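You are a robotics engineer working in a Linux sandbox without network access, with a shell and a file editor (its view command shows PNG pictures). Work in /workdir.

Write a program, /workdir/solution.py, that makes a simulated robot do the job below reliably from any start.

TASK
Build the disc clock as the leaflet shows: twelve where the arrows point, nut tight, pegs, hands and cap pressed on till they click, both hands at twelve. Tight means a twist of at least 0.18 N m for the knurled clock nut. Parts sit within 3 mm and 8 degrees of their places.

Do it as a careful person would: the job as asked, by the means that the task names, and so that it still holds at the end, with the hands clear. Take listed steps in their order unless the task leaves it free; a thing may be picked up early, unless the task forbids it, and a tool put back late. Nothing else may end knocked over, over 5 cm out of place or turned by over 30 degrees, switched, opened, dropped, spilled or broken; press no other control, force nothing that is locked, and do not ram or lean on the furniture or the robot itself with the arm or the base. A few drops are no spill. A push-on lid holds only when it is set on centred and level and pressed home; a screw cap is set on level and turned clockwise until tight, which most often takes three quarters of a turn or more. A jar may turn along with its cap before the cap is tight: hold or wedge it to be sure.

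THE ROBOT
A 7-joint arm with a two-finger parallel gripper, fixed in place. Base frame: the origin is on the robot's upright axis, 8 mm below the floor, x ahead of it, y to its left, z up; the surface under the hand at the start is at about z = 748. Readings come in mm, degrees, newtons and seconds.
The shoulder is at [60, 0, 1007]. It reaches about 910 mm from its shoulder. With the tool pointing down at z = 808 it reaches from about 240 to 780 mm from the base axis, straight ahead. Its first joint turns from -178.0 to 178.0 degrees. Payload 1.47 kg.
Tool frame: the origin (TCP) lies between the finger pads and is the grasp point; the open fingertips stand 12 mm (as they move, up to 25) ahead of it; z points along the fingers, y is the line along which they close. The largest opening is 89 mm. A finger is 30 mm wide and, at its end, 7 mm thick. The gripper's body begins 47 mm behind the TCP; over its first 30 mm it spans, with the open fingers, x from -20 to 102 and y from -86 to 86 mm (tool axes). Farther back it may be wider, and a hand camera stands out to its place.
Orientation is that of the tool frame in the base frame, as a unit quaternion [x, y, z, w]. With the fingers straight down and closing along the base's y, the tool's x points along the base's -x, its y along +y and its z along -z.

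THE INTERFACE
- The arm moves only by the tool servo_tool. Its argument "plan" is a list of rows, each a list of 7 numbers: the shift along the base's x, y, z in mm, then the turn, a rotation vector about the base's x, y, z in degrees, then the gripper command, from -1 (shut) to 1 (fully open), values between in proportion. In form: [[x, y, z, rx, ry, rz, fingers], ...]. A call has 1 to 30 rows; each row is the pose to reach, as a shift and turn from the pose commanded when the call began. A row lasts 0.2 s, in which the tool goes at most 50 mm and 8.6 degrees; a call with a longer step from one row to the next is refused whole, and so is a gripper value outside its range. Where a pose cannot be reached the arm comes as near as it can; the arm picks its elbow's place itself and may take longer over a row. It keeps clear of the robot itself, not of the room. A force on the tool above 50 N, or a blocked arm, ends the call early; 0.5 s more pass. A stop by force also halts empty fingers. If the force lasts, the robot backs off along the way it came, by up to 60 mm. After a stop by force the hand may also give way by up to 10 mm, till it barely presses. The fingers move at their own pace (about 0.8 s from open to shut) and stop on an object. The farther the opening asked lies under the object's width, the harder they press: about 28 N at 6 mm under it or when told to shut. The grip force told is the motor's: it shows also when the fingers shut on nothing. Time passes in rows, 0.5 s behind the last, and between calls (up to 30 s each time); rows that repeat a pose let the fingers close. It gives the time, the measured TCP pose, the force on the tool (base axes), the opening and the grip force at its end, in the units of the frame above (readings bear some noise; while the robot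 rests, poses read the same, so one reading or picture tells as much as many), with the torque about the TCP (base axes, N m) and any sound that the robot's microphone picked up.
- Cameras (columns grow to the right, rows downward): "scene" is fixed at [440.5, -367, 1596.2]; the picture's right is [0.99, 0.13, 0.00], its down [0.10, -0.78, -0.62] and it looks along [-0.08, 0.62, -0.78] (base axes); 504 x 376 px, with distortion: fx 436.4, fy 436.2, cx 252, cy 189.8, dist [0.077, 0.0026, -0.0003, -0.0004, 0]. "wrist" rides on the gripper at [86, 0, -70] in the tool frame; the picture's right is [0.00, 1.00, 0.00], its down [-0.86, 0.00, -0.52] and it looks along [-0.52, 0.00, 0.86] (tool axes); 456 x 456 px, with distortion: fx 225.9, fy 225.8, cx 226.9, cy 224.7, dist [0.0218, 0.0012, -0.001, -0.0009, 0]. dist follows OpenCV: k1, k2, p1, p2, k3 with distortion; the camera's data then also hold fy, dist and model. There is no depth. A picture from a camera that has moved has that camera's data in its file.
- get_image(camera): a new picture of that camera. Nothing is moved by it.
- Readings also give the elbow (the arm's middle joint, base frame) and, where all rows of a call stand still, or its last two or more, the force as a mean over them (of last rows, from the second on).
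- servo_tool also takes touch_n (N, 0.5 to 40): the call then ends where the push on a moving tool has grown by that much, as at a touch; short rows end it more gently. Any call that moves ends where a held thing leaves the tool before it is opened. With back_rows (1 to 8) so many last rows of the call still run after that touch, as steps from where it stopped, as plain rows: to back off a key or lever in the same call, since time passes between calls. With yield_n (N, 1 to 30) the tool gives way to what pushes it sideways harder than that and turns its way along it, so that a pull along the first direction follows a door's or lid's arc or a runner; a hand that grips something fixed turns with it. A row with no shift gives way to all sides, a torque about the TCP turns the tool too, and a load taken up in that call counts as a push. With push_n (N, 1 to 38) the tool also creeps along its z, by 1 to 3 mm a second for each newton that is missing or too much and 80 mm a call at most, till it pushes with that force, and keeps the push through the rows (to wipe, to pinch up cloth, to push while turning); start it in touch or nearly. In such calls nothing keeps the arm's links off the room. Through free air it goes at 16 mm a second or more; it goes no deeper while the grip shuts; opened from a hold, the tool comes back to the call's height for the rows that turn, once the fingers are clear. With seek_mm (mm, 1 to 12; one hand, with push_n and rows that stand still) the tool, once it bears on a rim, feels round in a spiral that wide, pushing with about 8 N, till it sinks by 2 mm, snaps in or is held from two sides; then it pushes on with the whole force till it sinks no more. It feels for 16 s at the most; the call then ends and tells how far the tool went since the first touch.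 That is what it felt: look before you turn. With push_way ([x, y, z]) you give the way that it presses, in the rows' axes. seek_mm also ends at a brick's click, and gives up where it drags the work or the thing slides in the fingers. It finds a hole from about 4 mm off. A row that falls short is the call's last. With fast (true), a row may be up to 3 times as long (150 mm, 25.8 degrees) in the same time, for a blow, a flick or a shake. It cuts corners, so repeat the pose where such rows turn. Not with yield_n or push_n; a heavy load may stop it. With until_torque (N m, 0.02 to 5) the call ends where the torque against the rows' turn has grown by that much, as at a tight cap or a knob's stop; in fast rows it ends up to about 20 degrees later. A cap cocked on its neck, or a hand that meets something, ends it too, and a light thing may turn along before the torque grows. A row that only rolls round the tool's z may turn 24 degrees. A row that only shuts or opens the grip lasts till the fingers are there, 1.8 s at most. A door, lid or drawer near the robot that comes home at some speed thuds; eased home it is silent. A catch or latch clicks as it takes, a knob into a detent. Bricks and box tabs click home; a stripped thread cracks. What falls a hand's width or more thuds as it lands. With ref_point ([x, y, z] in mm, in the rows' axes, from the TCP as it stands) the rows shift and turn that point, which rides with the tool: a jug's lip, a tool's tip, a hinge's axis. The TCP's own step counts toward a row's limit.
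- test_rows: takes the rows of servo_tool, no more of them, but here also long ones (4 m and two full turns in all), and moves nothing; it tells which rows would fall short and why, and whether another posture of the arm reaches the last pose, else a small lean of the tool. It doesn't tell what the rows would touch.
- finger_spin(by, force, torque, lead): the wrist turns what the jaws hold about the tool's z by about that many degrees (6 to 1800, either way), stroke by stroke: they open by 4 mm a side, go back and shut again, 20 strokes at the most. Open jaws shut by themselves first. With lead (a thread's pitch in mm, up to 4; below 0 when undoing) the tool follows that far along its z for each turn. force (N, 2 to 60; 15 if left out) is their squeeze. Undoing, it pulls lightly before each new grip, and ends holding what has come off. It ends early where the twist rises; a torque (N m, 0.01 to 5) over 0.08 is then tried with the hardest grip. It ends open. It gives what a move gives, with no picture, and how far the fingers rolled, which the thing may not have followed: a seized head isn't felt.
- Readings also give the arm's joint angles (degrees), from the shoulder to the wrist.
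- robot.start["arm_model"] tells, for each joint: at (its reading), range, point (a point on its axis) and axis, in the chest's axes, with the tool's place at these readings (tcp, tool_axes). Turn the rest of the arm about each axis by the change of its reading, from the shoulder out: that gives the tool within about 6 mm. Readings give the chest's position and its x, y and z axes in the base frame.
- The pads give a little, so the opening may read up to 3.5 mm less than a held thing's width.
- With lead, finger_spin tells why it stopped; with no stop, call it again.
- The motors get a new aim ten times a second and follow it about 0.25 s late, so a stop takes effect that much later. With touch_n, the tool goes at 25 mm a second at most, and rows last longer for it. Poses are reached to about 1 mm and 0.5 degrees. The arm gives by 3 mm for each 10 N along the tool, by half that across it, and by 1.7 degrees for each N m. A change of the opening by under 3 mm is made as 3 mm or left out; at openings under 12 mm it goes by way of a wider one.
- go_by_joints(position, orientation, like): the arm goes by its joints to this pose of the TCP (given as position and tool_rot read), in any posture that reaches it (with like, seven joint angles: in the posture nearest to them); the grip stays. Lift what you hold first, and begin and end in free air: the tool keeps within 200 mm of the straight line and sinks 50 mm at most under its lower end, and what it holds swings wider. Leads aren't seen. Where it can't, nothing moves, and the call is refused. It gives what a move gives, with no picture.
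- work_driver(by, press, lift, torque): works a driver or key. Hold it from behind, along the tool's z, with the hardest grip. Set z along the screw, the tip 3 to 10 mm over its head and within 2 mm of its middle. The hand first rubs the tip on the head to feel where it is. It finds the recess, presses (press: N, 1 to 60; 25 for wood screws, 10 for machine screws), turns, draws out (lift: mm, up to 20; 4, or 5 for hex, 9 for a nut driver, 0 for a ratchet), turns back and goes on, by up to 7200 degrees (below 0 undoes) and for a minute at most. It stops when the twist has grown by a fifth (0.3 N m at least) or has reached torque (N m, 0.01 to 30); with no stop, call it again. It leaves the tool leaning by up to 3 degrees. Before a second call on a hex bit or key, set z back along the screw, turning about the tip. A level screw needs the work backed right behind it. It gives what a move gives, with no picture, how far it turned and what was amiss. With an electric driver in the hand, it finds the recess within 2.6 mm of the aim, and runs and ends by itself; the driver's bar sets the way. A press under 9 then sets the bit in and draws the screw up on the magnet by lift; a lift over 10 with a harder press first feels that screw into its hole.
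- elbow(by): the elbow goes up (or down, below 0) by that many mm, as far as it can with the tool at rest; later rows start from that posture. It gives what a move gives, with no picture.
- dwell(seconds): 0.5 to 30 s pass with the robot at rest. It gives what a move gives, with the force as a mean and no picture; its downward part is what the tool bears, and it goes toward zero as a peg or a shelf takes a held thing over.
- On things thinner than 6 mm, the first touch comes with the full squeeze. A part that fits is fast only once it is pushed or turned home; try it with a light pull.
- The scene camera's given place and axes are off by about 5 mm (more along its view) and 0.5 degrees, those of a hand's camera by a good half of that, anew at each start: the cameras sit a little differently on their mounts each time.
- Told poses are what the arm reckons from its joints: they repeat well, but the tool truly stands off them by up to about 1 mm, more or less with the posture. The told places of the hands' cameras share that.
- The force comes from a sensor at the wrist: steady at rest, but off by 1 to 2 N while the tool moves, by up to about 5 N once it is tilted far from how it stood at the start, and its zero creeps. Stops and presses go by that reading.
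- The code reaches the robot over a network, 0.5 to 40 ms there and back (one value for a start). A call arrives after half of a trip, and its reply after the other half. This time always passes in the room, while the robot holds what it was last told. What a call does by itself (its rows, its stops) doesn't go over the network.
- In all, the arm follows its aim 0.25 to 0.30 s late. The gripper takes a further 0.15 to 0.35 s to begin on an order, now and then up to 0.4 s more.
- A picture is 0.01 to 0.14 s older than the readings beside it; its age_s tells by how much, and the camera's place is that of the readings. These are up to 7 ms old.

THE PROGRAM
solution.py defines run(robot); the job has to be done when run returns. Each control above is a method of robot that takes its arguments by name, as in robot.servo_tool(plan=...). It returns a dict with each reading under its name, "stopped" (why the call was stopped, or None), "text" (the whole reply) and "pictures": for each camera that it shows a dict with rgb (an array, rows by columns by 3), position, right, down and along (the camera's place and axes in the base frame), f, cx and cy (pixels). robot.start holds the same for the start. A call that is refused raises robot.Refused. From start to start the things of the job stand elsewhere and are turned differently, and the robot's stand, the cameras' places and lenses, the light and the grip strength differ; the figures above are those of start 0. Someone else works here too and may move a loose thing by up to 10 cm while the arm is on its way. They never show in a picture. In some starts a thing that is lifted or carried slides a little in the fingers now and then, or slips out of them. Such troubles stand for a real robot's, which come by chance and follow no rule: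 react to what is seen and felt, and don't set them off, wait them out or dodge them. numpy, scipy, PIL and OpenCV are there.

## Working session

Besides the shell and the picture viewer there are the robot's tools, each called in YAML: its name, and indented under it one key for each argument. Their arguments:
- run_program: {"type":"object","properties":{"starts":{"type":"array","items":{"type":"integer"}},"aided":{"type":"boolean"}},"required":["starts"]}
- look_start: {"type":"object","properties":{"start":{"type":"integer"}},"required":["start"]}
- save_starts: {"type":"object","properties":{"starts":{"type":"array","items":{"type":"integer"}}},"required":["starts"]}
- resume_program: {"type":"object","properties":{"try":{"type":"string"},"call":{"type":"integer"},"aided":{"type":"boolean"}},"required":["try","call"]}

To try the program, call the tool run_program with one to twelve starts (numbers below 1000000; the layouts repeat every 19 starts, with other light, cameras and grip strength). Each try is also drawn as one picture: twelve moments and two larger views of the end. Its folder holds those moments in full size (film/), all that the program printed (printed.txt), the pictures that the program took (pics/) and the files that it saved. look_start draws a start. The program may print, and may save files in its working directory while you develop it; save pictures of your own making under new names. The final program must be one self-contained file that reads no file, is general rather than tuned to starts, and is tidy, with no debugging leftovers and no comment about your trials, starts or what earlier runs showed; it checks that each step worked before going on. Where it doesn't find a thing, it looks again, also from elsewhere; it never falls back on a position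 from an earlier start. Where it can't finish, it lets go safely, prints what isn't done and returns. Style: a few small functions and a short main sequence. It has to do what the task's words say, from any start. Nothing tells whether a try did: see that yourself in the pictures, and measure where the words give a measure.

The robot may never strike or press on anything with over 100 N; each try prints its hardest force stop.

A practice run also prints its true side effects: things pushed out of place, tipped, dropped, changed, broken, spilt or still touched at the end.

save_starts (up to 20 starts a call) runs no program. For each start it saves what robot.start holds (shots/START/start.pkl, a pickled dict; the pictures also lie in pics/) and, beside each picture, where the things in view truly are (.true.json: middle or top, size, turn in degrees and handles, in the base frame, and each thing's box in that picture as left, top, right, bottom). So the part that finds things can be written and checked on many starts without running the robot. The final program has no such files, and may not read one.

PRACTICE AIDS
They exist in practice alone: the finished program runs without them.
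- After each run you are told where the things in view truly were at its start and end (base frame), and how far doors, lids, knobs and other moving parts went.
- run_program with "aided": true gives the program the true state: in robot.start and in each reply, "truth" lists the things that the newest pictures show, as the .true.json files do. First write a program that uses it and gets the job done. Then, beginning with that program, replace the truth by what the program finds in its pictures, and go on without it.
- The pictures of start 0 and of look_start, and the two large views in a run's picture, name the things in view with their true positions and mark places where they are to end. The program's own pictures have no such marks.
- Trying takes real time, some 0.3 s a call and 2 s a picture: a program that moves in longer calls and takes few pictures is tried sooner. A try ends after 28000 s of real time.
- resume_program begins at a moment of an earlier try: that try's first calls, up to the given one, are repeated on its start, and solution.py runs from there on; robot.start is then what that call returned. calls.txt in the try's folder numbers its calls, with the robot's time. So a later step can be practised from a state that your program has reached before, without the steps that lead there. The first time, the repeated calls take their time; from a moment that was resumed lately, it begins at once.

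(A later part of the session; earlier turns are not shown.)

```bash
cd /workdir && ls && wc -l src/*.py && cat src/10_geometry.py src/20_kit.py
```

```text
D
L
P
T
TF
cal0.pkl
cal0.py
cal1.py
data
dev
e1.py
e2.py
e3.py
e4.py
ed.py
kit.py
mk.py
mont.py
pics
runs
shots
solution.py
src
start0
sv.py
t1.py
t2.py
t3.py
t4.py
t_close.py
t_common.py
t_ex.py
t_find.py
t_fuzz.py
t_hole.py
t_k.py
t_leaf.py
t_list.py
t_plan.py
t_reg.py
t_rel.py
t_res.py
t_survey.py
tab.py
v
vt.py
  101 src/10_geometry.py
   64 src/20_kit.py
  198 src/30_vision.py
   88 src/35_finding.py
  146 src/40_arm.py
  199 src/50_bench.py
  167 src/60_grasp.py
  315 src/70_steps.py
 1278 total
"""Builds the disc clock: face, centre disc, nut, red pegs, brown pegs, hour hand, minute hand, cap.

Lengths are in mm and angles in degrees. A pose is a 4 x 4 matrix. A part's frame has its origin at
the foot of its axis, z up that axis and, for the face and the hands, x toward twelve.
"""
from contextlib import suppress
from dataclasses import dataclass
from functools import lru_cache
from itertools import chain, combinations, product

import cv2
import numpy as np
from numpy.linalg import inv, norm
from scipy import ndimage
from scipy.spatial.transform import Rotation

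UP = np.array([0.0, 0.0, 1.0])


class Trouble(Exception):
    """A step did not work out."""


# ---------------------------------------------------------------- geometry

def pose(at=(0, 0, 0), turn=(0, 0, 0)):
    result = np.eye(4)
    result[:3, :3] = cv2.Rodrigues(np.radians(np.array(turn, float)))[0]
    result[:3, 3] = at
    return result


def shifted(x=0, y=0, z=0):
    return pose((x, y, z))


def turned(x=0, y=0, z=0):
    return pose(turn=(x, y, z))


def placed(frame, at):
    """The frame's orientation at another position."""
    result = frame.copy()
    result[:3, 3] = at
    return result


def spun(frame, *turn):
    """The frame turned where it stands, by a rotation vector in base axes."""
    return placed(turned(*turn) @ frame, frame[:3, 3])


def apply(frame, points):
    return np.asarray(points, float) @ frame[:3, :3].T + frame[:3, 3]


def step_between(start, end):
    """Shift and rotation vector, in base axes, that lead from one pose to another."""
    turn = Rotation.from_matrix(end[:3, :3] @ start[:3, :3].T).as_rotvec(degrees=True)
    return np.r_[end[:3, 3] - start[:3, 3], turn]


def bearing(vector):
    return np.degrees(np.arctan2(vector[1], vector[0]))


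def apart(first, second):
    """The level distance between points."""
    return norm(first[..., :2] - second[..., :2], axis=-1)


def tilt_of(frame):
    return np.degrees(np.arccos(np.clip(frame[2, 2], -1, 1)))


def wrapped(angle):
    return (angle + 180) % 360 - 180


def lattice(xs, ys, zs):
    return np.stack(np.meshgrid(xs, ys, zs), -1).reshape(-1, 3).astype(float)


def circle(radius, z, count=24):
    angles = np.linspace(0, 2 * np.pi, count, endpoint=False)
    return np.c_[radius * np.cos(angles), radius * np.sin(angles), np.full(count, z)]


def lathe(*rings):
    return np.vstack([circle(radius, z) for radius, z in rings])


def block(length, width, height):
    return lattice([-length / 2, length / 2], [-width / 2, width / 2], [0, height])


def blade(stations, heights):
    """A shape that is mirrored about y = 0, from (x, half width) pairs."""
    return np.vstack([lattice(x, [-half, half], heights) for x, half in stations])


# ---------------------------------------------------------------- the kit

@dataclass(eq=False)
class Shape:
    name: str
    colour: str
    pieces: list            # convex pieces, each given by its corners
    radius: float = 0       # of the round side that the fingers hold
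    band: tuple = (0, 0)    # from where to where that side reaches along the axis
    length: float = 0       # of a hand, from its axis to its point

    def __post_init__(self):
        self.corners = np.vstack(self.pieces)
        self.height = self.corners[:, 2].max()
        self.middle = np.mean(self.band) * UP
        self.points = np.vstack(np.linspace(self.corners, self.middle, 6, endpoint=False))


@dataclass(eq=False)
class Part:
    shape: Shape
    pose: np.ndarray
    match: float = 1        # how well it agrees with the pictures

    @property
    def middle(self):
        return apply(self.pose, self.shape.middle)

    @property
    def lowest(self):
        """The point under the middle that is level with the lowest corner."""
        return np.r_[self.middle[:2], apply(self.pose, self.shape.corners)[:, 2].min()]


STEM, HUB = lathe((3.5, 0), (4, 0.7), (4, 6)), lathe((8, 0), (8, 6.3), (7.2, 7))
RED_PEG = Shape("red peg", "red", [STEM, lathe((10, 6), (10, 16.5), (8.6, 18))], 10, (6, 17))
BROWN_PEG = Shape("brown peg", "brown", [STEM, lathe((7, 6), (7, 16.5), (5.6, 18))], 7, (6, 17))
DISC = Shape("centre disc", "brown", [lathe((25.2, 0), (25.2, 5), (24.2, 6))], 25, (0, 6))
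NUT = Shape("nut", "brass", [lathe((13, 0), (13, 7.5), (12.4, 8))], 13, (0, 8))
CAP = Shape("cap", "brass", [lathe((6.4, 0), (6.4, 7.3), (5.6, 9.1), (3.9, 10))], 6.5, (0, 8))
HOUR_HAND = Shape("hour hand", "blue", [HUB, blade([(0, 6.3), (39, 4.1), (47, 0.3)], [0, 4])], 8, (0, 7), 47)
MINUTE_HAND = Shape("minute hand", "green", [HUB, blade([(0, 5.1), (62, 3.5), (69, 0.5)], [0, 4])], 8, (0, 7), 69)
SMALL_PARTS = {DISC: 1, NUT: 1, RED_PEG: 4, BROWN_PEG: 8, HOUR_HAND: 1, MINUTE_HAND: 1, CAP: 1}

FACE = Shape("face", "wood", [np.vstack([circle(100, 0, 90), circle(100, 15, 90)])], 100, (0, 15))
DIAL = Shape("dial", "dark", [circle(4.7, 0) + hole for hole in circle(83, FACE.height, 12)])
HOLE = Shape("hole", "dark", [circle(4.7, 0)])
RAILS = Shape("face's rest", "wood", [block(124, 108, 25)])
JIG = Shape("jig", "wood", [block(150, 150, 30)])
MOVEMENT = Shape("movement", "brass", [block(55, 55, 38), lathe((4, 38), (4, 60)), lathe((2, 60), (2, 81))], 22)
ARROWS = Shape("arrows", "light", [blade(outline, 38) + [0, side, 0] for side in (-17.2, 17.2) for outline in
                                   ([(-16.5, 2.8), (9, 2.8)], [(6.5, 7.8), (22.5, 0)])])
PEG_BOARD = Shape("peg board", "wood", [block(146, 196, 12)])
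TRAY = Shape("tray", "wood", [block(115, 195, 6)])
POSTS = Shape("tray's posts", "wood", [block(6, 8, 14) + place for place in lattice([-4, -30.5], [-26, -72], 0)]
              + [circle(radius, 14) + [x, y, 0] for x, y, radius in ((27, 65, 14), (-36, 65, 9), (-36, 18, 5.8))])
KEEP_OUT = Shape("room left to the leaflet and to the things beside the kit", "light",
                 [block(300, 1400, height) + [150 + behind, 0, 0] for behind, height in ((155, 70), (180, 140), (205, 300))]
                 + [block(600, 300, height) - [0, 150 + beside, 0] for beside, height in ((485, 55), (545, 200))])
FREE_SIDE = 130     # from twelve, anticlockwise: where the hand has room to lie level
WORK_ROOM = Shape("room for the face and the level hand", "light",
                  [circle(126, 5), apply(turned(z=FREE_SIDE) @ shifted(200), block(220, 100, 5))])
```

```bash
cd /workdir && cat src/30_vision.py src/35_finding.py
```

```text
# ---------------------------------------------------------------- seeing

@dataclass
class Camera:
    mount: np.ndarray       # the true camera frame within the told one
    wood: np.ndarray        # the chroma that the kit's wood has in this light


class View:
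    """A wrist picture, with where it was taken from."""

    def __init__(self, camera, picture, fingers=()):
        self.camera, self.lens = camera, picture
        self.rgb = cv2.GaussianBlur(picture["rgb"].astype(np.float32), (0, 0), 0.7)
        self.told = pose(picture["position"])
        self.told[:3, :3] = np.transpose([picture["right"], picture["down"], picture["along"]])
        self.shade, self.chroma = np.log(self.rgb[..., 1] + 4), -np.diff(np.log(self.rgb + 4))
        self.maps = {}
        self.open = np.pad(np.ones(np.subtract(self.rgb.shape[:2], 6), np.float32), 3)
        for finger in fingers:
            outline = cv2.convexHull(self.pixels(finger).astype(np.int32))
            cv2.fillConvexPoly(self.open, outline, 0)

    @property
    def frame(self):
        return self.told @ self.camera.mount

    def pixels(self, points):
        lens, local = self.lens, apply(inv(self.frame), points)
        x, y = np.moveaxis(local[..., :2] / np.maximum(local[..., 2:], 10), -1, 0)
        k1, k2, p1, p2, k3 = lens["dist"]
        r = np.minimum(x * x + y * y, 4)
        gain = 1 + r * (k1 + r * (k2 + r * k3))
        return np.stack([lens["f"] * (x * gain + 2 * p1 * x * y + p2 * (r + 2 * x * x)) + lens["cx"],
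                         lens["fy"] * (y * gain + 2 * p2 * x * y + p1 * (r + 2 * y * y)) + lens["cy"]], -1)

    def likeness(self, colour):
        """A map from -1 to 1 that is positive where the picture has that colour."""
        if colour not in self.maps:
            self.maps[colour] = np.clip(self.measure(colour), -1, 1).astype(np.float32)
        return self.maps[colour]

    def measure(self, colour):
        if colour in ("dark", "light"):
            kind = cv2.MORPH_BLACKHAT if colour == "dark" else cv2.MORPH_TOPHAT
            return cv2.morphologyEx(self.shade, kind, np.ones((23, 23))) / 0.2 - 2
        red, yellow = np.moveaxis(self.chroma - self.camera.wood, -1, 0)
        ruddy = red - 0.6 * yellow      # zero for wood and for grey things, lit or shaded
        if colour == "fringe":          # the blurred edges of red and blue things look brown
            return ndimage.binary_dilation(ndimage.binary_opening((ruddy > 0.42) | (yellow < -0.5), iterations=2), iterations=4)
        if colour == "brown":
            return np.where(self.likeness("fringe"), -1, (ruddy - 0.085) / 0.07)
        if colour == "brass":
            glare = ndimage.binary_dilation(self.rgb[..., 1] > 247, iterations=3)
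            glare &= ndimage.binary_dilation(ndimage.binary_opening(yellow > 0.5), iterations=20)
            return np.where(glare, 1, (yellow - 0.3) / 0.15)
        return {"red": (ruddy - 0.38) / 0.2,
                "green": np.minimum(-ruddy - 0.2, -red - 0.25) / 0.15,
                "blue": (-yellow - 0.48) / 0.12,
                "wood": np.minimum(yellow + 0.15, 0.2 - abs(ruddy)) / 0.1}[colour]

    def shows(self, colour, points):
        """The likeness at these points in space; 0 where they are out of sight."""
        return sample(self.likeness(colour) * self.open, self.pixels(points))


def sample(image, pixels):
    grid = pixels.astype(np.float32)
    if grid.ndim == 2:
        return cv2.remap(image, grid[None], None, cv2.INTER_LINEAR)[0]
    return cv2.remap(image, grid, None, cv2.INTER_LINEAR)


def level_grid(centre, half, pitch):
    steps = np.arange(-half, half + pitch / 2, pitch)
    return lattice(steps, steps, 0).reshape(len(steps), -1, 3) + centre


def outline(shape, where, view):
    """Points in space on the shape's silhouette, and its outward normals in the picture."""
    hulls = []
    for piece in shape.pieces:
        corners = apply(where, piece)
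        pixels = view.pixels(corners)
        order = cv2.convexHull(pixels.astype(np.float32), returnPoints=False)[:, 0]
        order = np.r_[order, order[0]]
        edges = np.diff(pixels[order], axis=0)
        lengths = norm(edges, axis=1) + 1e-9
        normals = edges[:, ::-1] * [1, -1] / lengths[:, None]
        run = np.r_[0, np.cumsum(lengths)]
        marks = np.arange(0, run[-1], max(2, run[-1] / 150))
        points = np.transpose([np.interp(marks, run, axis) for axis in corners[order].T])
        hulls.append((points, normals[np.searchsorted(run, marks, "right") - 1],
                      normals, (normals * pixels[order[:-1]]).sum(1)))
    points, normals = (np.vstack([hull[k] for hull in hulls]) for k in (0, 1))
    just_outside = view.pixels(points) + normals
    keep = sample(view.open, just_outside) > 0.99
    if shape.colour == "brown":
        keep &= sample(view.likeness("fringe"), just_outside) < 0.5
    for _, _, sides, offsets in hulls:
        keep &= (just_outside @ sides.T - offsets).max(1) > 0
    return points[keep], normals[keep]


def edge_offsets(view, colour, pixels, normals, reach):
    """How far along each normal the colour ends, in pixels, and how clearly it does."""
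    steps = np.arange(-reach - 2, reach + 2.1, 0.5)
    profile = sample(view.likeness(colour), pixels[:, None] + steps[:, None] * normals[:, None])
    total = np.cumsum(profile, 1)
    clarity = np.clip(np.minimum(total.max(1), total.max(1) - total[:, -1]) / 2, 0, 1)
    rough = steps[total.argmax(1)] + 0.25
    across = rough[:, None] + np.arange(-2.25, 2.3, 0.5)
    colours = sample(view.rgb, pixels[:, None] + across[..., None] * normals[:, None])
    contrast = colours[:, :1] - colours[:, -1:]
    cover = ((colours - colours[:, -1:]) * contrast).sum(2) / ((contrast ** 2).sum(2) + 1e-6)
    return rough + np.clip(np.clip(cover, 0, 1).sum(1) / 2 - 2.5, -1, 1), clarity


def edge_equations(shape, where, view, reach, visible):
    """Silhouette points, how fast each crosses its edge as it moves, its offset and its clarity."""
    points, normals = outline(shape, where, view)
    if visible:
        keep = visible(points, view.frame[:3, 3])
        points, normals = points[keep], normals[keep]
    if not len(points):
        return points, points, np.zeros(0), np.zeros(0)
    pixels = view.pixels(points[:, None] + np.vstack([np.zeros(3), 0.1 * np.eye(3)]))
    slopes = ((pixels[:, 1:] - pixels[:, :1]) * normals[:, None]).sum(2) / 0.1
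    return (points, slopes) + edge_offsets(view, shape.colour, pixels[:, 0], normals, reach)


def motion_rows(frame, points, slopes):
    """How the edges move with a small shift and turn along the frame's axes."""
    slopes = slopes @ frame[:3, :3]
    return np.c_[slopes, np.radians(np.cross(apply(inv(frame), points), slopes))]


def fit(shape, where, views, loose, reaches=(6, 4, 3, 2, 2), axes=np.eye(4), pivot=None, visible=None, calibrate=False):
    """Moves a shape till its silhouette lies on the pictures' edges; gives the pose and the share that does.

    loose tells how far the first guess may be off along and about the axes. With calibrate, the camera's
    seat on its mount is solved for as well.
    """
    stiffness = 1 / np.maximum(np.r_[loose, np.multiply(calibrate, [4, 4, 4, 0.5, 0.5, 0.5])], 1e-4) ** 2
    moved, match = np.zeros(12), 0
    for reach in reaches:
        hinge = placed(axes, apply(where, shape.middle if pivot is None else pivot))
        found = [edge_equations(shape, where, view, reach, visible) for view in views]
        rows = np.vstack([np.c_[motion_rows(hinge, *edges[:2]), -motion_rows(view.frame, *edges[:2])]
                          for view, edges in zip(views, found)])
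        offsets, clarity = (np.concatenate([edges[k] for edges in found]) for k in (2, 3))
        if len(offsets) < 8:
            return where, 0
        change = np.zeros(12)
        for scale in (reach, reach / 2, reach / 4):
            weighted = rows.T * clarity / (1 + ((offsets - rows @ change) / scale) ** 2)
            change = np.linalg.solve(weighted @ rows + np.diag(stiffness), weighted @ offsets - stiffness * moved)
        moved += change
        where = hinge @ pose(change[:3], change[3:6]) @ inv(hinge) @ where
        if calibrate:
            views[0].camera.mount = views[0].camera.mount @ pose(change[6:9], change[9:])
        match = np.mean(clarity * np.exp(-(offsets - rows @ change) ** 2))
    return where, match


def patches(mask, grid):
    """The connected patches of a mask over a level grid, each as its points."""
    labels, _ = ndimage.label(mask)
    return [grid[window][labels[window] == k + 1] for k, window in enumerate(ndimage.find_objects(labels))]


def wooden_things(views, centre):
    """Middle, sides (the shorter first) and the shorter side's bearing of every large wooden patch."""
    grid = level_grid(centre, 800, 2)
    for view in views:
        wood = ndimage.binary_opening(view.shows("wood", grid) > 0, iterations=2)
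        for patch in patches(wood, grid):
            middle, sides, angle = cv2.minAreaRect(patch[:, :2].astype(np.float32))
            if min(sides) > 80:
                yield np.r_[middle, centre[2]], np.sort(sides), angle + 90 * (sides[0] > sides[1]), view


def best_fit(shape, guesses, views, loose, reaches):
    fits = [fit(shape, guess, views, loose, reaches) for guess in guesses]
    return max(fits, key=lambda result: result[1], default=(None, 0))


def toward_twelve(face, views):
    """Turns the face's frame so that x points at the widest of its four numerals."""
    def ink(frame, patch):
        return np.mean([np.maximum(view.shows("dark", apply(frame, patch)), 0) for view in views])

    frames = [face @ turned(z=angle) for angle in range(0, 360, 30)]
    numeral = lattice(range(46, 66), range(-10, 11), FACE.height)
    first = max(range(3), key=lambda k: sum(ink(frame, numeral) for frame in frames[k::3]))
    return max(frames[first::3], key=lambda frame: ink(frame, lattice(range(42, 70), range(-15, 16), FACE.height)))


class Relief:
    """How high things stand over each square millimetre of the table."""

    def __init__(self, things, centre):
        self.origin, self.table = centre[:2] - 1000, centre[2]
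        self.heights = np.full((2000, 2000), self.table, np.float32)
        pieces = [apply(thing.pose, piece) for thing in things for piece in thing.shape.pieces]
        for piece in sorted(pieces, key=lambda corners: corners[:, 2].max()):
            hull = cv2.convexHull(np.rint(piece[:, :2] - self.origin).astype(np.int32))
            cv2.fillConvexPoly(self.heights, hull, piece[:, 2].max())

    def under(self, points):
        cells = np.clip(np.rint(points[..., :2] - self.origin).astype(int), 0, len(self.heights) - 1)
        return self.heights[cells[..., 1], cells[..., 0]]

    def gap(self, points):
        return (points[..., 2] - self.under(points)).min()

    def in_sight(self, points, eye):
        rays = (eye - points) / (eye - points)[..., 2:]
        return np.all([points[..., 2] + rise > self.under(points + rise * rays) for rise in (3, 6, 10, 20, 35)], 0)


def attitudes(shape, heading):
    """The ways in which a part may have come to rest, upright first."""
    if shape.length:
        return [turned(z=heading) @ turned(x=roll) for roll in (0, 45, -45, 90, -90, 135, -135, 180)]
    tilts = [35, 90] if shape in (DISC, NUT) else [60, 120]
    tipped = [turned(z=yaw + tilt / 2) @ turned(y=tilt) for tilt in tilts for yaw in range(0, 360, 60)]
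    return [turned()] + tipped + [turned(y=180)] * (shape not in (DISC, NUT))


def plausibility(shape, where, views, relief):
    """Favours a pose that rests on something, and that stands or lies square."""
    points, tilt = apply(where, shape.points), tilt_of(where)
    supports = np.unique(relief.under(points))
    merit = 0.04 * (abs(wrapped(4 * tilt)) < 0.1) + 0.04 * (tilt < 0.1 and not shape.length)
    if tilt < 15:
        supports = np.r_[supports, supports[supports > relief.table + 10] - shape.band[0]]
    if tilt < 30 and shape is RED_PEG:      # upside down it has the same outline, but its stem shows within that
        top = apply(where, lathe((2, 18), (4, 18), (6, 18)))
        merit -= 2 * max(min(sample(view.shade, view.pixels(top)).std() for view in views) - 0.1, 0)
    return merit - 0.03 * abs(points[:, 2].min() - supports).min()


def recognise(shape, middle, heading, views, relief):
    """The part that lies about there, in the pose that matches the pictures best."""
    def refined(attitude, middle, loose, reaches=(4, 3, 2, 2)):
        where, match = fit(shape, placed(attitude, middle) @ pose(-shape.middle), views, loose, reaches, visible=relief.in_sight)
        return Part(shape, where, match + plausibility(shape, where, views, relief))

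    fits = [refined(attitude, middle, [9, 9, 6, 15, 15, 15], (12, 8, 5, 3, 2)) for attitude in attitudes(shape, heading)]
    for part in fits[:1] + sorted(fits[1:], key=lambda part: -part.match)[:4]:
        hinge = np.cross(UP, part.pose[:3, 2]) + 1e-9
        square = turned(*hinge / norm(hinge) * -wrapped(4 * tilt_of(part.pose)) / 4) @ part.pose
        fits += [refined(square, part.middle, [4, 4, 4, 0, 0, 20]), refined(part.pose, part.middle, [4, 4, 4, 20, 20, 20])]
    return max(fits, key=lambda part: part.match)


def find_parts(views, relief, centre, half, fixed):
    """The loose parts that the pictures show round a place, among the fixed things."""
    grid = level_grid(centre, half + 40, 1)
    grid[..., 2] = relief.under(grid) + 8
    bounds = Relief([thing for thing in fixed if thing.shape is KEEP_OUT], np.r_[centre[:2], relief.table])
    inside = (abs(grid - centre)[..., :2].max(2) < half) & (bounds.under(grid) < relief.table + 1)
    sights = [(view, view.pixels(grid), relief.in_sight(grid, eye) * (100 / norm(grid - eye, axis=2)) ** 6)
              for view in views for eye in [view.frame[:3, 3]]]
    for colour in dict.fromkeys(shape.colour for shape in SMALL_PARTS):
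        votes = sum(sample(view.likeness(colour) * view.open, pixels) * weight for view, pixels, weight in sights)
        room = ndimage.distance_transform_edt(ndimage.binary_fill_holes(votes > 0))
        wanted = np.all([inside] + [apart(grid, thing.middle) > thing.shape.radius + 4
                                    for thing in fixed if thing.shape.colour == colour], 0)
        while (room * wanted).max() > 3.5:
            cell = np.unravel_index((room * wanted).argmax(), room.shape)
            spot, distance = grid[cell], apart(grid, grid[cell])
            shapes = sorted((shape for shape in SMALL_PARTS if shape.colour == colour),
                            key=lambda shape: abs(0.9 * shape.radius - room[cell]))
            part = Part(shapes[0], pose(spot), 0)
            if room[cell] >= room[distance < 3].max():
                heading = bearing(grid[(room > 0) & (distance < 40)].mean(0) - spot)
                for shape in shapes:
                    if part.match < 0.6:
                        part = max(part, recognise(shape, spot, heading, views, relief), key=lambda part: part.match)
            if part.match > 0.38 and all(norm(part.middle - thing.middle) > 6 for thing in fixed):
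                yield part
            room[distance < part.shape.radius + part.shape.length + 5] = 0
```

```bash
cd /workdir && cat src/40_arm.py src/50_bench.py
```

```text
# ---------------------------------------------------------------- the arm

WIDEST = 89
AIM_STEPS = np.array([1, 1, 1, 0.5, 0.5, 0.5])      # the arm takes its aim in such steps


def tip_of(opening):
    """How far the fingertips stand ahead of the TCP."""
    return np.sqrt(55 ** 2 - (opening / 2 - 9) ** 2) - 30


def pointing(yaw, lean=0):
    """Fingers down, the camera on the side given by yaw; lean swings the fingers toward that side."""
    return turned(z=yaw) @ turned(y=-lean) @ turned(x=180)


class Arm:
    def __init__(self, robot):
        self.robot, self.reading, self.opening, self.clicked = robot, robot.start, WIDEST, False
        self.model = {key: np.array(value) for key, value in robot.start["arm_model"].items()}
        points = np.vstack([self.model["point"], self.model["tcp"]]) + robot.start["chest position"]
        self.shoulder, self.links = points[0], np.diff(points, axis=0)

    @property
    def pose(self):
        return pose(self.reading["position"], Rotation.from_quat(self.reading["tool_rot"]).as_rotvec(degrees=True))

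    @property
    def joints(self):
        return np.array(self.reading["joint angles"])

    @property
    def upward_force(self):
        return self.reading.get("mean force", self.reading["wrist_force"])[2]

    def chain(self, joints):
        """The joints' places and axes, and the tool's pose."""
        turn, points, axes = np.eye(3), [self.shoulder], []
        for axis, link, angle in zip(self.model["axis"], self.links, np.radians(joints - self.model["at"])):
            axes.append(turn @ axis)
            turn = turn @ cv2.Rodrigues(axis * angle)[0]
            points.append(points[-1] + turn @ link)
        tool = pose(points.pop())
        tool[:3, :3] = turn @ self.model["tool_axes"].T
        return np.array(points), np.array(axes), tool

    def solve(self, target, joints, margin=15):
        """A posture near the given one, and with the same third joint, that reaches the target; or None."""
        low, high = (self.model["range"] + [margin, -margin]).T
        high[3] += 9        # the elbow has to fold nearly as far as it can
        errors = []
        while len(errors) < 6 or errors[-1] < 0.9 * errors[-3]:
            points, axes, tool = self.chain(joints)
            error = np.r_[(target - tool)[:3, 3] / 300, cv2.Rodrigues(target[:3, :3] @ tool[:3, :3].T)[0][:, 0]]
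            errors.append(norm(error))
            if errors[-1] < 0.002:
                return joints
            slopes = np.vstack([np.cross(axes, tool[:3, 3] - points).T / 300, axes.T]) * (np.arange(7) != 2)
            step = np.degrees(slopes.T @ np.linalg.solve(slopes @ slopes.T + 0.001 * np.eye(6), error))
            joints = np.clip(joints + step / max(1, abs(step).max() / 30), low, high)
        return None

    def posture(self, target):
        """A handy posture that reaches the target, or None. A level hand needs the wrist, or the elbow too, turned out."""
        outward = self.outward(apply(target, -250 * UP))
        across = np.sin(np.radians(bearing(target[:, 2]) - outward)) * norm(target[:2, 2])
        for elbow in (0, 30, 50)[:3 if abs(across) > 0.5 else 1]:
            elbow = elbow * np.sign(across) + 1.4 * (outward - np.clip(outward, -95, 95))
            guess = np.array([outward - elbow, 35, elbow, 115, 80 * across, 50 + 40 * abs(across), 0])
            rest = inv(self.chain(guess)[2]) @ target
            guess[6] = np.clip(bearing([rest[0, 0] + rest[1, 1], rest[1, 0] - rest[0, 1]]), -150, 150)
            joints = self.solve(target, guess)
            if joints is not None and abs(joints[0]) < 109 and abs(joints[4]) < 115:
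                return joints
        return None

    def outward(self, point):
        return bearing(point - self.shoulder)

    def call(self, control, **arguments):
        try:
            self.reading = getattr(self.robot, control)(**arguments)
        except self.robot.Refused as refusal:
            raise Trouble(f"the arm refused a move: {refusal}") from refusal
        self.clicked |= "heard: snap" in self.reading["text"]
        return self.reading["stopped"]

    def move(self, *targets, opening=None, step=40, rest=0, **options):
        """Goes straight through the targets, the jaws along to the opening (or one for each); tells why it stopped."""
        start = self.pose
        path = [(start, self.opening)]
        for target, width in zip(targets, np.broadcast_to(self.opening if opening is None else opening, len(targets))):
            origin, before = path[-1]
            way = step_between(origin, target)
            count = int(max(norm(way[:3]) / step, norm(way[3:]) / 7)) + 1
            path += [(pose(way[:3] * share) @ spun(origin, *way[3:] * share), before + (width - before) * share)
                     for share in np.arange(1, count + 1) / count]
        plan = np.array([[*step_between(start, target), 2 * width / WIDEST - 1] for target, width in path[1:] + path[-1:] * rest])
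        plan[:, :6] = np.round(plan[:, :6] / AIM_STEPS) * AIM_STEPS
        self.opening, stopped = path[-1][1], None
        while len(plan) and not stopped:
            stopped = self.call("servo_tool", plan=plan[:30].tolist(), **options)
            plan = plan[30:] - np.r_[plan[:30][-1, :6], 0]
        return stopped

    def jump(self, target, joints, splits=3):
        """Goes by the joints; a way that is refused is taken in halves."""
        try:
            return self.call("go_by_joints", position=target[:3, 3].tolist(), like=joints.tolist(),
                             orientation=Rotation.from_matrix(target[:3, :3]).as_quat().tolist())
        except Trouble:
            if not splits:
                return self.move(target, step=25, rest=3)
        midway = (self.joints + joints) / 2
        return self.jump(self.chain(midway)[2], midway, splits - 1) or self.jump(target, joints, splits - 1)

    def grip(self, opening):
        self.move(self.pose, opening=opening, rest=2)
        return self.reading["width"]

    def slide_down(self, force):
        """Pushes a held part down while it finds its own way, then eases off; gives the deepest pose."""
        self.move(self.pose, rest=6, push_n=force, push_way=[0, 0, -1], yield_n=1)
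        deepest = self.pose
        self.move(self.pose, rest=6, push_n=1, push_way=[0, 0, -1], yield_n=1)
        return deepest

    def press_down(self, limit):
        """Presses harder and harder till something clicks or swerves. The arm gives outward, so its aim slants inward."""
        start = self.pose[:3, 3]
        way = apply(turned(z=self.outward(start)) @ turned(y=17), -UP).tolist()
        for force in range(4, limit + 1, 3):
            stopped = self.move(self.pose, rest=5, push_n=force, push_way=way)
            if stopped or self.clicked or apart(self.pose[:3, 3], start) > 3.5:
                break
        self.move(self.pose, rest=8, push_n=1, push_way=way)

    def settle(self, idle):
        """Lets a held part bear just lightly. One that is let go under strain, or lifted clear, springs off its seat."""
        self.call("dwell", seconds=1)
        for _ in range(5):
            load = self.upward_force - idle
            if not 0.25 < load < 1.3:
                self.move(shifted(z=1 if load > 1 else -1) @ self.pose, rest=4)


@lru_cache(maxsize=None)
def gripper(inner, outer, margin):
    """Points on the gripper, a margin off its sides, while the jaws go between two openings."""
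    tip, near, far, points = tip_of(inner), inner / 2, outer / 2, []
    for back, front, inside, outside, low, high, pitch in (
            (-15, 15, near, far + 7, tip - 12, tip, 2), (-15, 15, near, far + 13, tip - 39, tip - 12, 3.5),
            (-16, 16, near, far + 32, tip - 55, tip - 39, 6), (-16, 16, 0, min(far + 50, 88), -80, tip - 55, 8),
            (-24, 24, 0, 52, -77, -47, 8), (-38, 38, 0, 52, -150, -77, 12), (-57, -33, 0, 18, -122, -81, 8),
            (25, 107, 0, 15, -102, -60, 8), (-44, 44, 0, 56, -380, -150, 20)):
        least, most = np.array([[back - margin, inside, low], [front + margin, outside + margin, high]])
        box = lattice(*[np.linspace(start, end, int((end - start) / pitch) + 2) for start, end in zip(least, most)])
        skin = box[((box == least) | (box == most)).any(1)]
        points += [skin, skin * [1, -1, 1]]
    return np.vstack(points)


def viewpoint(point, attitude, distance, slant):
    """The tool pose from which the camera sees the point so far off, at that slant to the fingers."""
    sight = distance * np.array([-np.sin(np.radians(slant)), 0, np.cos(np.radians(slant))])
    return placed(attitude, point) @ pose(-sight - [86, 0, -70])


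class Bench:
    """The arm, and what is known of the things round it."""

    def __init__(self, robot):
        self.arm, self.camera = Arm(robot), Camera(np.eye(4), np.array([0.13, 0.25]))
        self.jig = pose(self.arm.shoulder + [340, 50, -260])    # the middle of the reach, until the jig is found
        self.fixtures, self.loose, self.built = [], [], []
        self.face = self.held = None                            # a held part's pose is in the tool frame

    def relief(self, without=()):
        things = [self.face, *self.fixtures, *self.loose, *self.built]
        return Relief([thing for thing in things if thing and thing not in without], self.jig[:3, 3])

    def reaches(self, tool):
        return self.arm.posture(tool) is not None

    def body(self, *openings):
        """Points on the hand, with what it holds."""
        hand = gripper(min(openings), max(openings), 10)
        return np.vstack([hand, apply(self.held.pose, self.held.shape.points)]) if self.held else hand

    def route(self, target, before, after):
        """The lowest way to a pose that passes over everything: how far to rise, the postures, how far to come down."""
        def is_free(postures, body):
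            return all(relief.gap(apply(arm.chain(joints)[2], body)) > 10 for joints in postures)

        arm, relief, posture = self.arm, self.relief(), self.arm.posture(target)
        if posture is None:
            raise Trouble("a pose is out of reach")
        ends = [[(lift, arm.solve(shifted(z=lift) @ end, joints, margin)) for lift in (0, 25, 50, 80, 120, 170)]
                for end, joints, margin in ((arm.pose, arm.joints, -15), (target, posture, 10))]
        ends = sorted(product(*ends), key=lambda pair: pair[0][0] + pair[1][0])
        drawn_in = [np.r_[joints[0], -10, 0, 130, 0, 55, joints[6]] for joints in (arm.joints, posture)]
        for detour, ((rise, first), (fall, last)) in product(([], drawn_in), ends):
            postures = [first, *detour, last]
            if (first is not None and last is not None and is_free([first], self.body(before, after))
                    and is_free(np.vstack(np.linspace(postures[:-1], postures[1:], 40)), self.body(after))):
                return rise, postures[1:], fall
        raise Trouble("there is no free way")

    def travel(self, target, opening=None):
        arm, width = self.arm, round(self.arm.reading["width"])
        rise, (*detour, last), fall = self.route(target, width, width if opening is None else opening)
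        if rise:
            self.expect_free(arm.move(shifted(z=rise) @ arm.pose, step=20))
        if opening not in (None, arm.opening):
            arm.grip(opening)
        for joints in detour:
            self.expect_free(arm.jump(arm.chain(joints)[2], joints))
        self.expect_free(arm.jump(shifted(z=fall) @ target, last))
        if fall:
            self.expect_free(arm.move(target, step=20, rest=2))

    def expect_free(self, stopped):
        if self.held and (self.arm.reading["width"] < 1.5 or "left the tool" in (stopped or "")):
            name, self.held = self.held.shape.name, None
            raise Trouble(f"the {name} slipped out")
        if stopped and "left the tool" not in stopped:
            raise Trouble(stopped)

    def look(self):
        """A picture from where the hand is, with the fingers blanked out."""
        half, tip = self.arm.reading["width"] / 2, tip_of(self.arm.reading["width"])
        finger = np.vstack([lattice([-16, 16], [half, half + 7], tip), lattice([-16, 16], [half, half + 45], -45)])
        hidden = [finger, finger * [1, -1, 1], lattice([-20, 24], [-60, 60], [-47, -70])]
        picture = self.arm.robot.get_image(camera="wrist")["pictures"]["wrist"]
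        return View(self.camera, picture, [apply(self.arm.pose, piece) for piece in hidden])

    def look_from(self, tools):
        views = []
        for tool in tools:
            self.travel(tool, WIDEST)
            views.append(self.look())
        return views

    def vantage(self, relief, point, side, sights):
        """The first free pose in reach that shows the point from that side of the arm, or None."""
        outward = self.arm.outward(point)
        for (distance, slant), lean in product(sights, (0, 12, 24)):
            tool = viewpoint(point, pointing(outward, lean) @ turned(z=-side), distance, slant)
            if (relief.gap(apply(tool, gripper(WIDEST, WIDEST, 10))) > 13
                    and relief.in_sight(point, apply(tool, [86, 0, -70])) and self.reaches(tool)):
                return tool
        return None

    def look_round(self, point, sights=((160, 42), (190, 38), (230, 30))):
        """Close pictures of a point from three sides."""
        relief = self.relief()
        point = np.r_[point[:2], np.clip(relief.under(point), point[2], point[2] + 12)]
        tools = {side: self.vantage(relief, point, side, sights) for side in range(-140, 141, 20)}
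        sides = [side for side, tool in tools.items() if tool is not None]
        if len(sides) < 3:
            raise Trouble("a place cannot be seen")
        trio = max(combinations(sides, 3), key=lambda trio: min(np.diff([*trio, trio[0] + 360]).min(), 100)
                   - sum(abs(side) / 100 + tools[side][2, 3] / 5 for side in trio))
        return self.look_from([tools[side] for side in trio[::-1 if self.arm.joints[6] < 0 else 1]])

    def take_stock(self, views, centre, half):
        """Replaces what was known of the loose parts round a place by what the pictures show."""
        found = list(find_parts(views, self.relief(self.loose), centre, half, self.fixtures + self.built))
        self.loose = found + [part for part in self.loose if apart(part.middle, centre) > half - 5
                              and all(apart(part.middle, other.middle) > 8 for other in found)]

    def scan(self, wide=False):
        """Looks over the table for loose parts."""
        relief = self.relief()
        spots = lattice([-150, -20, 110], range(-440, 300, 145), 0) if wide else lattice([-110, 70], [0, -190, -380], 0)
        spots = [np.r_[spot[:2], relief.under(spot)] for spot in apply(self.jig, spots)]
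        tools = [self.vantage(relief, spot, 0, [(230, 15), (260, 25)]) for spot in spots]
        self.take_stock(self.look_from([tool for tool in tools if tool is not None]), np.mean(spots, 0), 520 if wide else 380)

    def examine(self, part):
        """Takes a close look at a loose part and its neighbours; gives the part as it is now."""
        self.take_stock(self.look_round(apply(part.pose, part.shape.middle + [part.shape.length / 4, 0, 0])), part.middle, 45)
        found = [other for other in self.loose if other.shape is part.shape and apart(other.middle, part.middle) < 22]
        if not found:
            raise Trouble(f"the {part.shape.name} is not where it was")
        return min(found, key=lambda other: apart(other.middle, part.middle))


# ---------------------------------------------------------------- finding the kit

def find_face(bench, views):
    """Finds the face, and from its ring of holes the camera's true seat and the colour of the wood."""
    guesses = [best_fit(DIAL, [pose(middle, (0, 0, yaw)) for yaw in (0, 10, 20)], [view], [20, 20, 30, 0, 0, 10], (8, 6, 4, 3, 2))
               for middle, sides, _, view in wooden_things(views, bench.jig[:3, 3] + 20 * UP) if abs(sides - 205).max() < 30]
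    face, match = max(guesses, key=lambda guess: guess[1], default=(None, 0))
    if match < 0.3:
        raise Trouble("the face is not in sight")
    middle, outward = apply(face, FACE.height * UP), bench.arm.outward(face[:3, 3])
    close = bench.look_from(filter(bench.reaches, [
        viewpoint(middle, pointing(outward + side, lean), 215, 20)
        for side, lean in ((-120, 0), (-40, 0), (40, 0), (120, 0), (90, 30), (0, -15), (0, 40))]))
    face, match = fit(DIAL, face, close + views, [20, 20, 30, 0, 0, 10], (12, 10, 8, 5, 3, 2, 2), calibrate=True)
    if match < 0.6:
        raise Trouble("the pictures of the face do not agree")
    patch = apply(face, lattice(range(-60, 61, 3), range(-60, 61, 3), FACE.height))
    bench.camera.wood = np.median([np.median(sample(view.chroma, view.pixels(patch)), 0) for view in close], 0)
    for view in views:
        view.maps.clear()
    return toward_twelve(face, close)


def find_fixtures(bench, views, table):
    """Finds jig, peg board and tray, and turns the jig's frame the way its arrows point."""
    things = list(wooden_things(views, np.r_[bench.jig[:2, 3], table + 12]))
    for shape in (JIG, PEG_BOARD, TRAY):
        guesses = [pose([*middle[:2], table], (0, 0, yaw)) for middle, sides, yaw, _ in things
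                   if abs(sides - np.ptp(shape.corners, axis=0)[:2]).max() < 28]
        where, match = best_fit(shape, guesses, views, [20, 20, 0, 0, 0, 10], (8, 5, 3, 2))
        if match < 0.3:
            raise Trouble(f"the {shape.name} is not in sight")
        bench.fixtures.append(Part(shape, where))
    jig, board, tray = bench.fixtures
    bench.jig = jig.pose
    bench.fixtures.append(Part(MOVEMENT, jig.pose))
    close = bench.look_from([viewpoint(apply(part.pose, 30 * UP), pointing(bench.arm.outward(part.middle) + side, lean), 200, 22)
                             for part, side, lean in ((jig, -80, 0), (jig, 80, 0), (board, 0, 12), (tray, 0, 24))])
    for part in (jig, board, tray):
        part.pose, _ = fit(part.shape, part.pose, close, [5, 5, 2, 0, 0, 3])
    arrows, match = best_fit(ARROWS, [jig.pose @ turned(z=yaw) for yaw in (0, 90, 180, 270)], close[:2], [3, 3, 3, 0, 0, 2], (5, 3, 2, 2))
    if match < 0.4:
        raise Trouble("the arrows cannot be made out")
    bench.jig = placed(arrows, [*jig.pose[:2, 3], table])
    posts = tray.pose @ turned(z=180 * (tray.pose[:, 0] @ arrows[:, 0] < 0))
    bench.fixtures += [Part(POSTS, posts), Part(KEEP_OUT, bench.jig), Part(RAILS, bench.face.pose @ shifted(z=-RAILS.height))]


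def survey(bench, attempt):
    bench.fixtures, bench.face, bench.camera.mount = [], None, np.eye(4)
    views = bench.look_from([pose(bench.arm.shoulder, (0, 0, yaw + 12 * attempt * (-1) ** attempt)) @ shifted(360, 0, 125)
                             @ pointing(0, 25) for yaw in (-25, 15, 55)])
    bench.face = Part(FACE, find_face(bench, views))
    find_fixtures(bench, views, bench.face.pose[2, 3] - RAILS.height)
    bench.scan()
```

```bash
cd /workdir && cat src/60_grasp.py
```

```text
# ---------------------------------------------------------------- taking and setting down

HOVER = 32
UPRIGHT = 8         # a part tilted less than this is taken to stand
OVERTURNED = 110    # a part tilted further than this cannot be stood up in one move


@dataclass
class Grasp:
    tool: np.ndarray
    width: int
    opening: int
    score: float


def best_grasp(part, relief, yaw, lean, exact):
    """The best grip with the tool turned that way. An exact one leaves the part's foot free."""
    shape, tool = part.shape, placed(pointing(yaw, lean), part.middle)
    across = apply(inv(tool) @ part.pose, shape.corners)[:, 1]
    width = round(np.ptp(across))
    tip, span = tip_of(width), 0 if exact else shape.length
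    tool = tool @ shifted(0, (across.max() + across.min()) / 2, -tip)
    sides, rises = np.arange(-15 - span, 15.1 + span, 1.5), np.arange(-7, 14, 0.5)
    shifts = apply(turned(z=yaw), lattice(sides, 0, rises)).reshape(len(sides), -1, 3)
    axis, length = (apply(inv(tool), apply(part.pose, line) - shifts[:, :, None]) for line in
                    (np.outer(np.linspace(*shape.band, 12), UP), np.linspace([0, 0, 2], [span, 0, 2], 20)))
    hold, on_blade = (np.clip(np.minimum(15 - abs(line[..., 0]), tip - line[..., 2]) / 4, 0, 1).mean(2) for line in (axis, length))
    if span:
        hold = np.maximum(hold * (abs(part.pose[2, 2]) > 0.9), 3 * on_blade)
    if exact:
        pads = apply(inv(part.pose), apply(tool, lattice([-15, 15], 0, tip)) + shifts[:, :, None])
        hold *= pads[..., 2].min(2) > max(shape.band[0] + 0.9, 2.2 * norm(part.pose[:2, 2]))
    elif tilt_of(part.pose) > OVERTURNED and not span:
        hold *= sides[:, None] > 8
    options = []
    for slack, margin, merit in ((12, 4, 0.45), (8, 2.5, 0.3), (5, 1.2, 0)):
        body = apply(tool, gripper(width if exact else width // 3, width + slack, margin))
        gaps = np.array([[relief.gap(body + shift)] for shift in shifts[:, 0]]) + rises - rises[0]
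        scores = np.where((gaps > 0.9) & (hold > 0.3), hold + merit - abs(sides[:, None]) / 150 - abs(lean) / 60, -np.inf)
        options.append(Grasp(pose(shifts.reshape(-1, 3)[scores.argmax()]) @ tool, width, width + slack, scores.max()))
    return max(options, key=lambda grasp: grasp.score)


def grasps(bench, part, exact, leans):
    """The free grips on a part that the arm reaches, the best first."""
    relief, found, tilted = bench.relief([part]), [], np.sin(np.radians(tilt_of(part.pose)))
    heading = bearing(part.pose[:, 0 if part.shape.length else 2])
    any_way = not part.shape.length and not (exact and tilted > 0.02)
    for turn, lean in product(range(0, 360, 15 if any_way else 180), {sign * lean for lean in leans for sign in (1, -1)}):
        grasp = best_grasp(part, relief, heading + turn, lean, exact)
        grasp.score -= tilted * abs(np.sin(np.radians(turn)) if part.shape in (DISC, NUT) else np.sin(np.radians(2 * turn)) / 2)
        grasp.score -= abs(wrapped(heading + turn - bench.arm.outward(part.middle))) / 2000
        found.append(grasp)
    return (grasp for grasp in sorted(found, key=lambda grasp: -grasp.score)
            if grasp.score > -np.inf and bench.reaches(shifted(z=HOVER + 8) @ grasp.tool))


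def way_down(bench, relief, part, grasp, places, any_yaw=True, drop=0):
    """The first of the places, turned as suits the arm, where the gripped part can be let go, or None."""
    def fall(place):
        return max(-relief.gap(apply(place @ grip, body)), 0)

    def awkwardness(place):
        tool = place @ grip
        front = place[:, 0] if part.shape.length else place[:, 2] if 5 < tilt_of(place) < 175 else tool[:, 0]
        return (fall(place) + abs(apart(apply(tool, -300 * UP), bench.arm.shoulder) - 420) / 200
                - front @ turned(z=bench.arm.outward(tool[:3, 3]))[:, 0])

    grip, body = inv(part.pose) @ grasp.tool, gripper(grasp.width, grasp.width + 7, 1.5)
    for place in places:
        options = [spun(place, 0, 0, yaw) for yaw in range(0, 360 if any_yaw else 1, 10)]
        for option in sorted((option for option in options if fall(option) <= drop), key=awkwardness):
            option = shifted(z=fall(option)) @ option
            if all(bench.reaches(shifted(z=lift) @ option @ grip) for lift in (0, 60)):
                return option
    return None


def pick(bench, part, grasp):
    arm = bench.arm
    bench.travel(shifted(z=HOVER) @ grasp.tool, WIDEST)
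    seen, match = fit(part.shape, part.pose, [bench.look()], [3, 3, 0, 0, 0, 5], visible=bench.relief([part]).in_sight)
    if match < 0.3 or apart(apply(seen, part.shape.middle), part.middle) > 2.5:
        raise Trouble(f"the {part.shape.name} has moved")
    arm.grip(grasp.opening)
    if arm.move(grasp.tool, step=4, rest=1, touch_n=5) and arm.pose[2, 3] > grasp.tool[2, 3] + 2:
        raise Trouble(f"the fingers met something beside the {part.shape.name}")
    if arm.grip(0) < 2:
        arm.grip(grasp.opening)
        raise Trouble(f"the fingers missed the {part.shape.name}")
    held = inv(arm.pose) @ part.pose
    held[1, 3] = (inv(grasp.tool) @ part.pose)[1, 3]
    bench.held, arm.clicked = Part(part.shape, held), False
    bench.loose.remove(part)


def let_go(bench):
    """Opens the fingers a little; gives the part as it then stands."""
    part = Part(bench.held.shape, bench.arm.pose @ bench.held.pose)
    bench.arm.grip(min(round(bench.arm.reading["width"]) + 8, WIDEST))
    bench.held = None
    bench.loose.append(part)
    return part


def set_down(bench, place):
    tool = place @ inv(bench.held.pose)
    bench.travel(shifted(z=12) @ tool)
    bench.arm.move(shifted(z=-3) @ tool, step=1, touch_n=3)
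    bench.expect_free(None)
    return let_go(bench)


def free_spots(bench, part, reserved=()):
    """Places on the table with room all round, and more of it toward tall things; those near the part first."""
    relief = Relief([*reserved, bench.face, *bench.fixtures, *bench.loose], bench.jig[:3, 3])
    spots = apply(bench.jig, lattice(range(-110, 111, 10), range(-430, 250, 10), 0))
    relief.heights = np.minimum(*[cv2.distanceTransform(np.uint8(relief.heights < relief.table + height), cv2.DIST_L2, 5) - extra
                                  for height, extra in ((1, 0), (22, 20))])
    merit = (np.minimum(relief.under(spots), 50 + part.shape.length) - apart(spots, part.middle) / 50
             - np.maximum(apart(spots, bench.arm.shoulder) - 580, 0) / 3
             - 3 * Relief([Part(WORK_ROOM, bench.jig)], bench.jig[:3, 3]).under(spots))
    return spots[np.argsort(-merit)[:24:4]]


def places_on_face(bench):
    """Free places on the face, which is high enough for the hand to lie level beside it."""
    relief, sides = bench.relief(), sorted(range(0, 360, 15), key=lambda side: abs(wrapped(side - FREE_SIDE)))
    places = [bench.face.pose @ turned(z=side) @ shifted(radius, 0, FACE.height) for radius in (62, 48) for side in sides]
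    return [place for place in places if relief.gap(apply(place, circle(12, 1))) > 0]


def ways_to_stand(bench, part):
    places = places_on_face(bench) + [peg.pose @ shifted(z=RED_PEG.height) for peg in bench.built[::-1] if peg.shape is RED_PEG]
    return ((grasp, places, 0) for grasp in grasps(bench, part, True, (0, 4, 8, 15, 25)))


def ways_to_park(bench, part, spots, turn, leans=(0, 10, 20), drop=13):
    """Grips and places that bring a part to a free spot, turned toward upright by so many degrees."""
    for grasp in grasps(bench, part, False, leans):
        hinge = np.cross(part.pose[:3, 2], UP) if 1 < tilt_of(part.pose) < 160 else grasp.tool[:3, 1]
        resting = Part(part.shape, spun(part.pose, *hinge / norm(hinge) * turn))
        yield grasp, [pose(spot - resting.lowest) @ resting.pose for spot in spots], drop


def rearrange(bench, part, reserved=()):
    """Stands a peg or the cap up if one move does that; else brings the part to where there is room."""
    relief, tilt, spots = bench.relief([part]), tilt_of(part.pose), free_spots(bench, part, reserved)
    if reserved or tilt < 1:
        better = []
    elif part.shape.length and tilt > OVERTURNED:
        better = ways_to_park(bench, part, spots, 112, [28], 25)
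    elif part.shape.length or part.shape.radius > 10:
        better = ways_to_park(bench, part, spots, tilt if tilt < 20 else 40)
    elif tilt > OVERTURNED:
        better = chain(ways_to_park(bench, part, [place[:3, 3] for place in places_on_face(bench)], tilt - 90, (0, 4), 2),
                       ways_to_park(bench, part, spots, tilt - 100))
    else:
        better = ways_to_stand(bench, part)
    for grasp, places, drop in chain(better, ways_to_park(bench, part, spots, 0)):
        place = way_down(bench, relief, part, grasp, places, drop=drop)
        if place is not None:
            pick(bench, part, grasp)
            return set_down(bench, place)
    raise Trouble(f"the {part.shape.name} cannot be taken where it lies")
```

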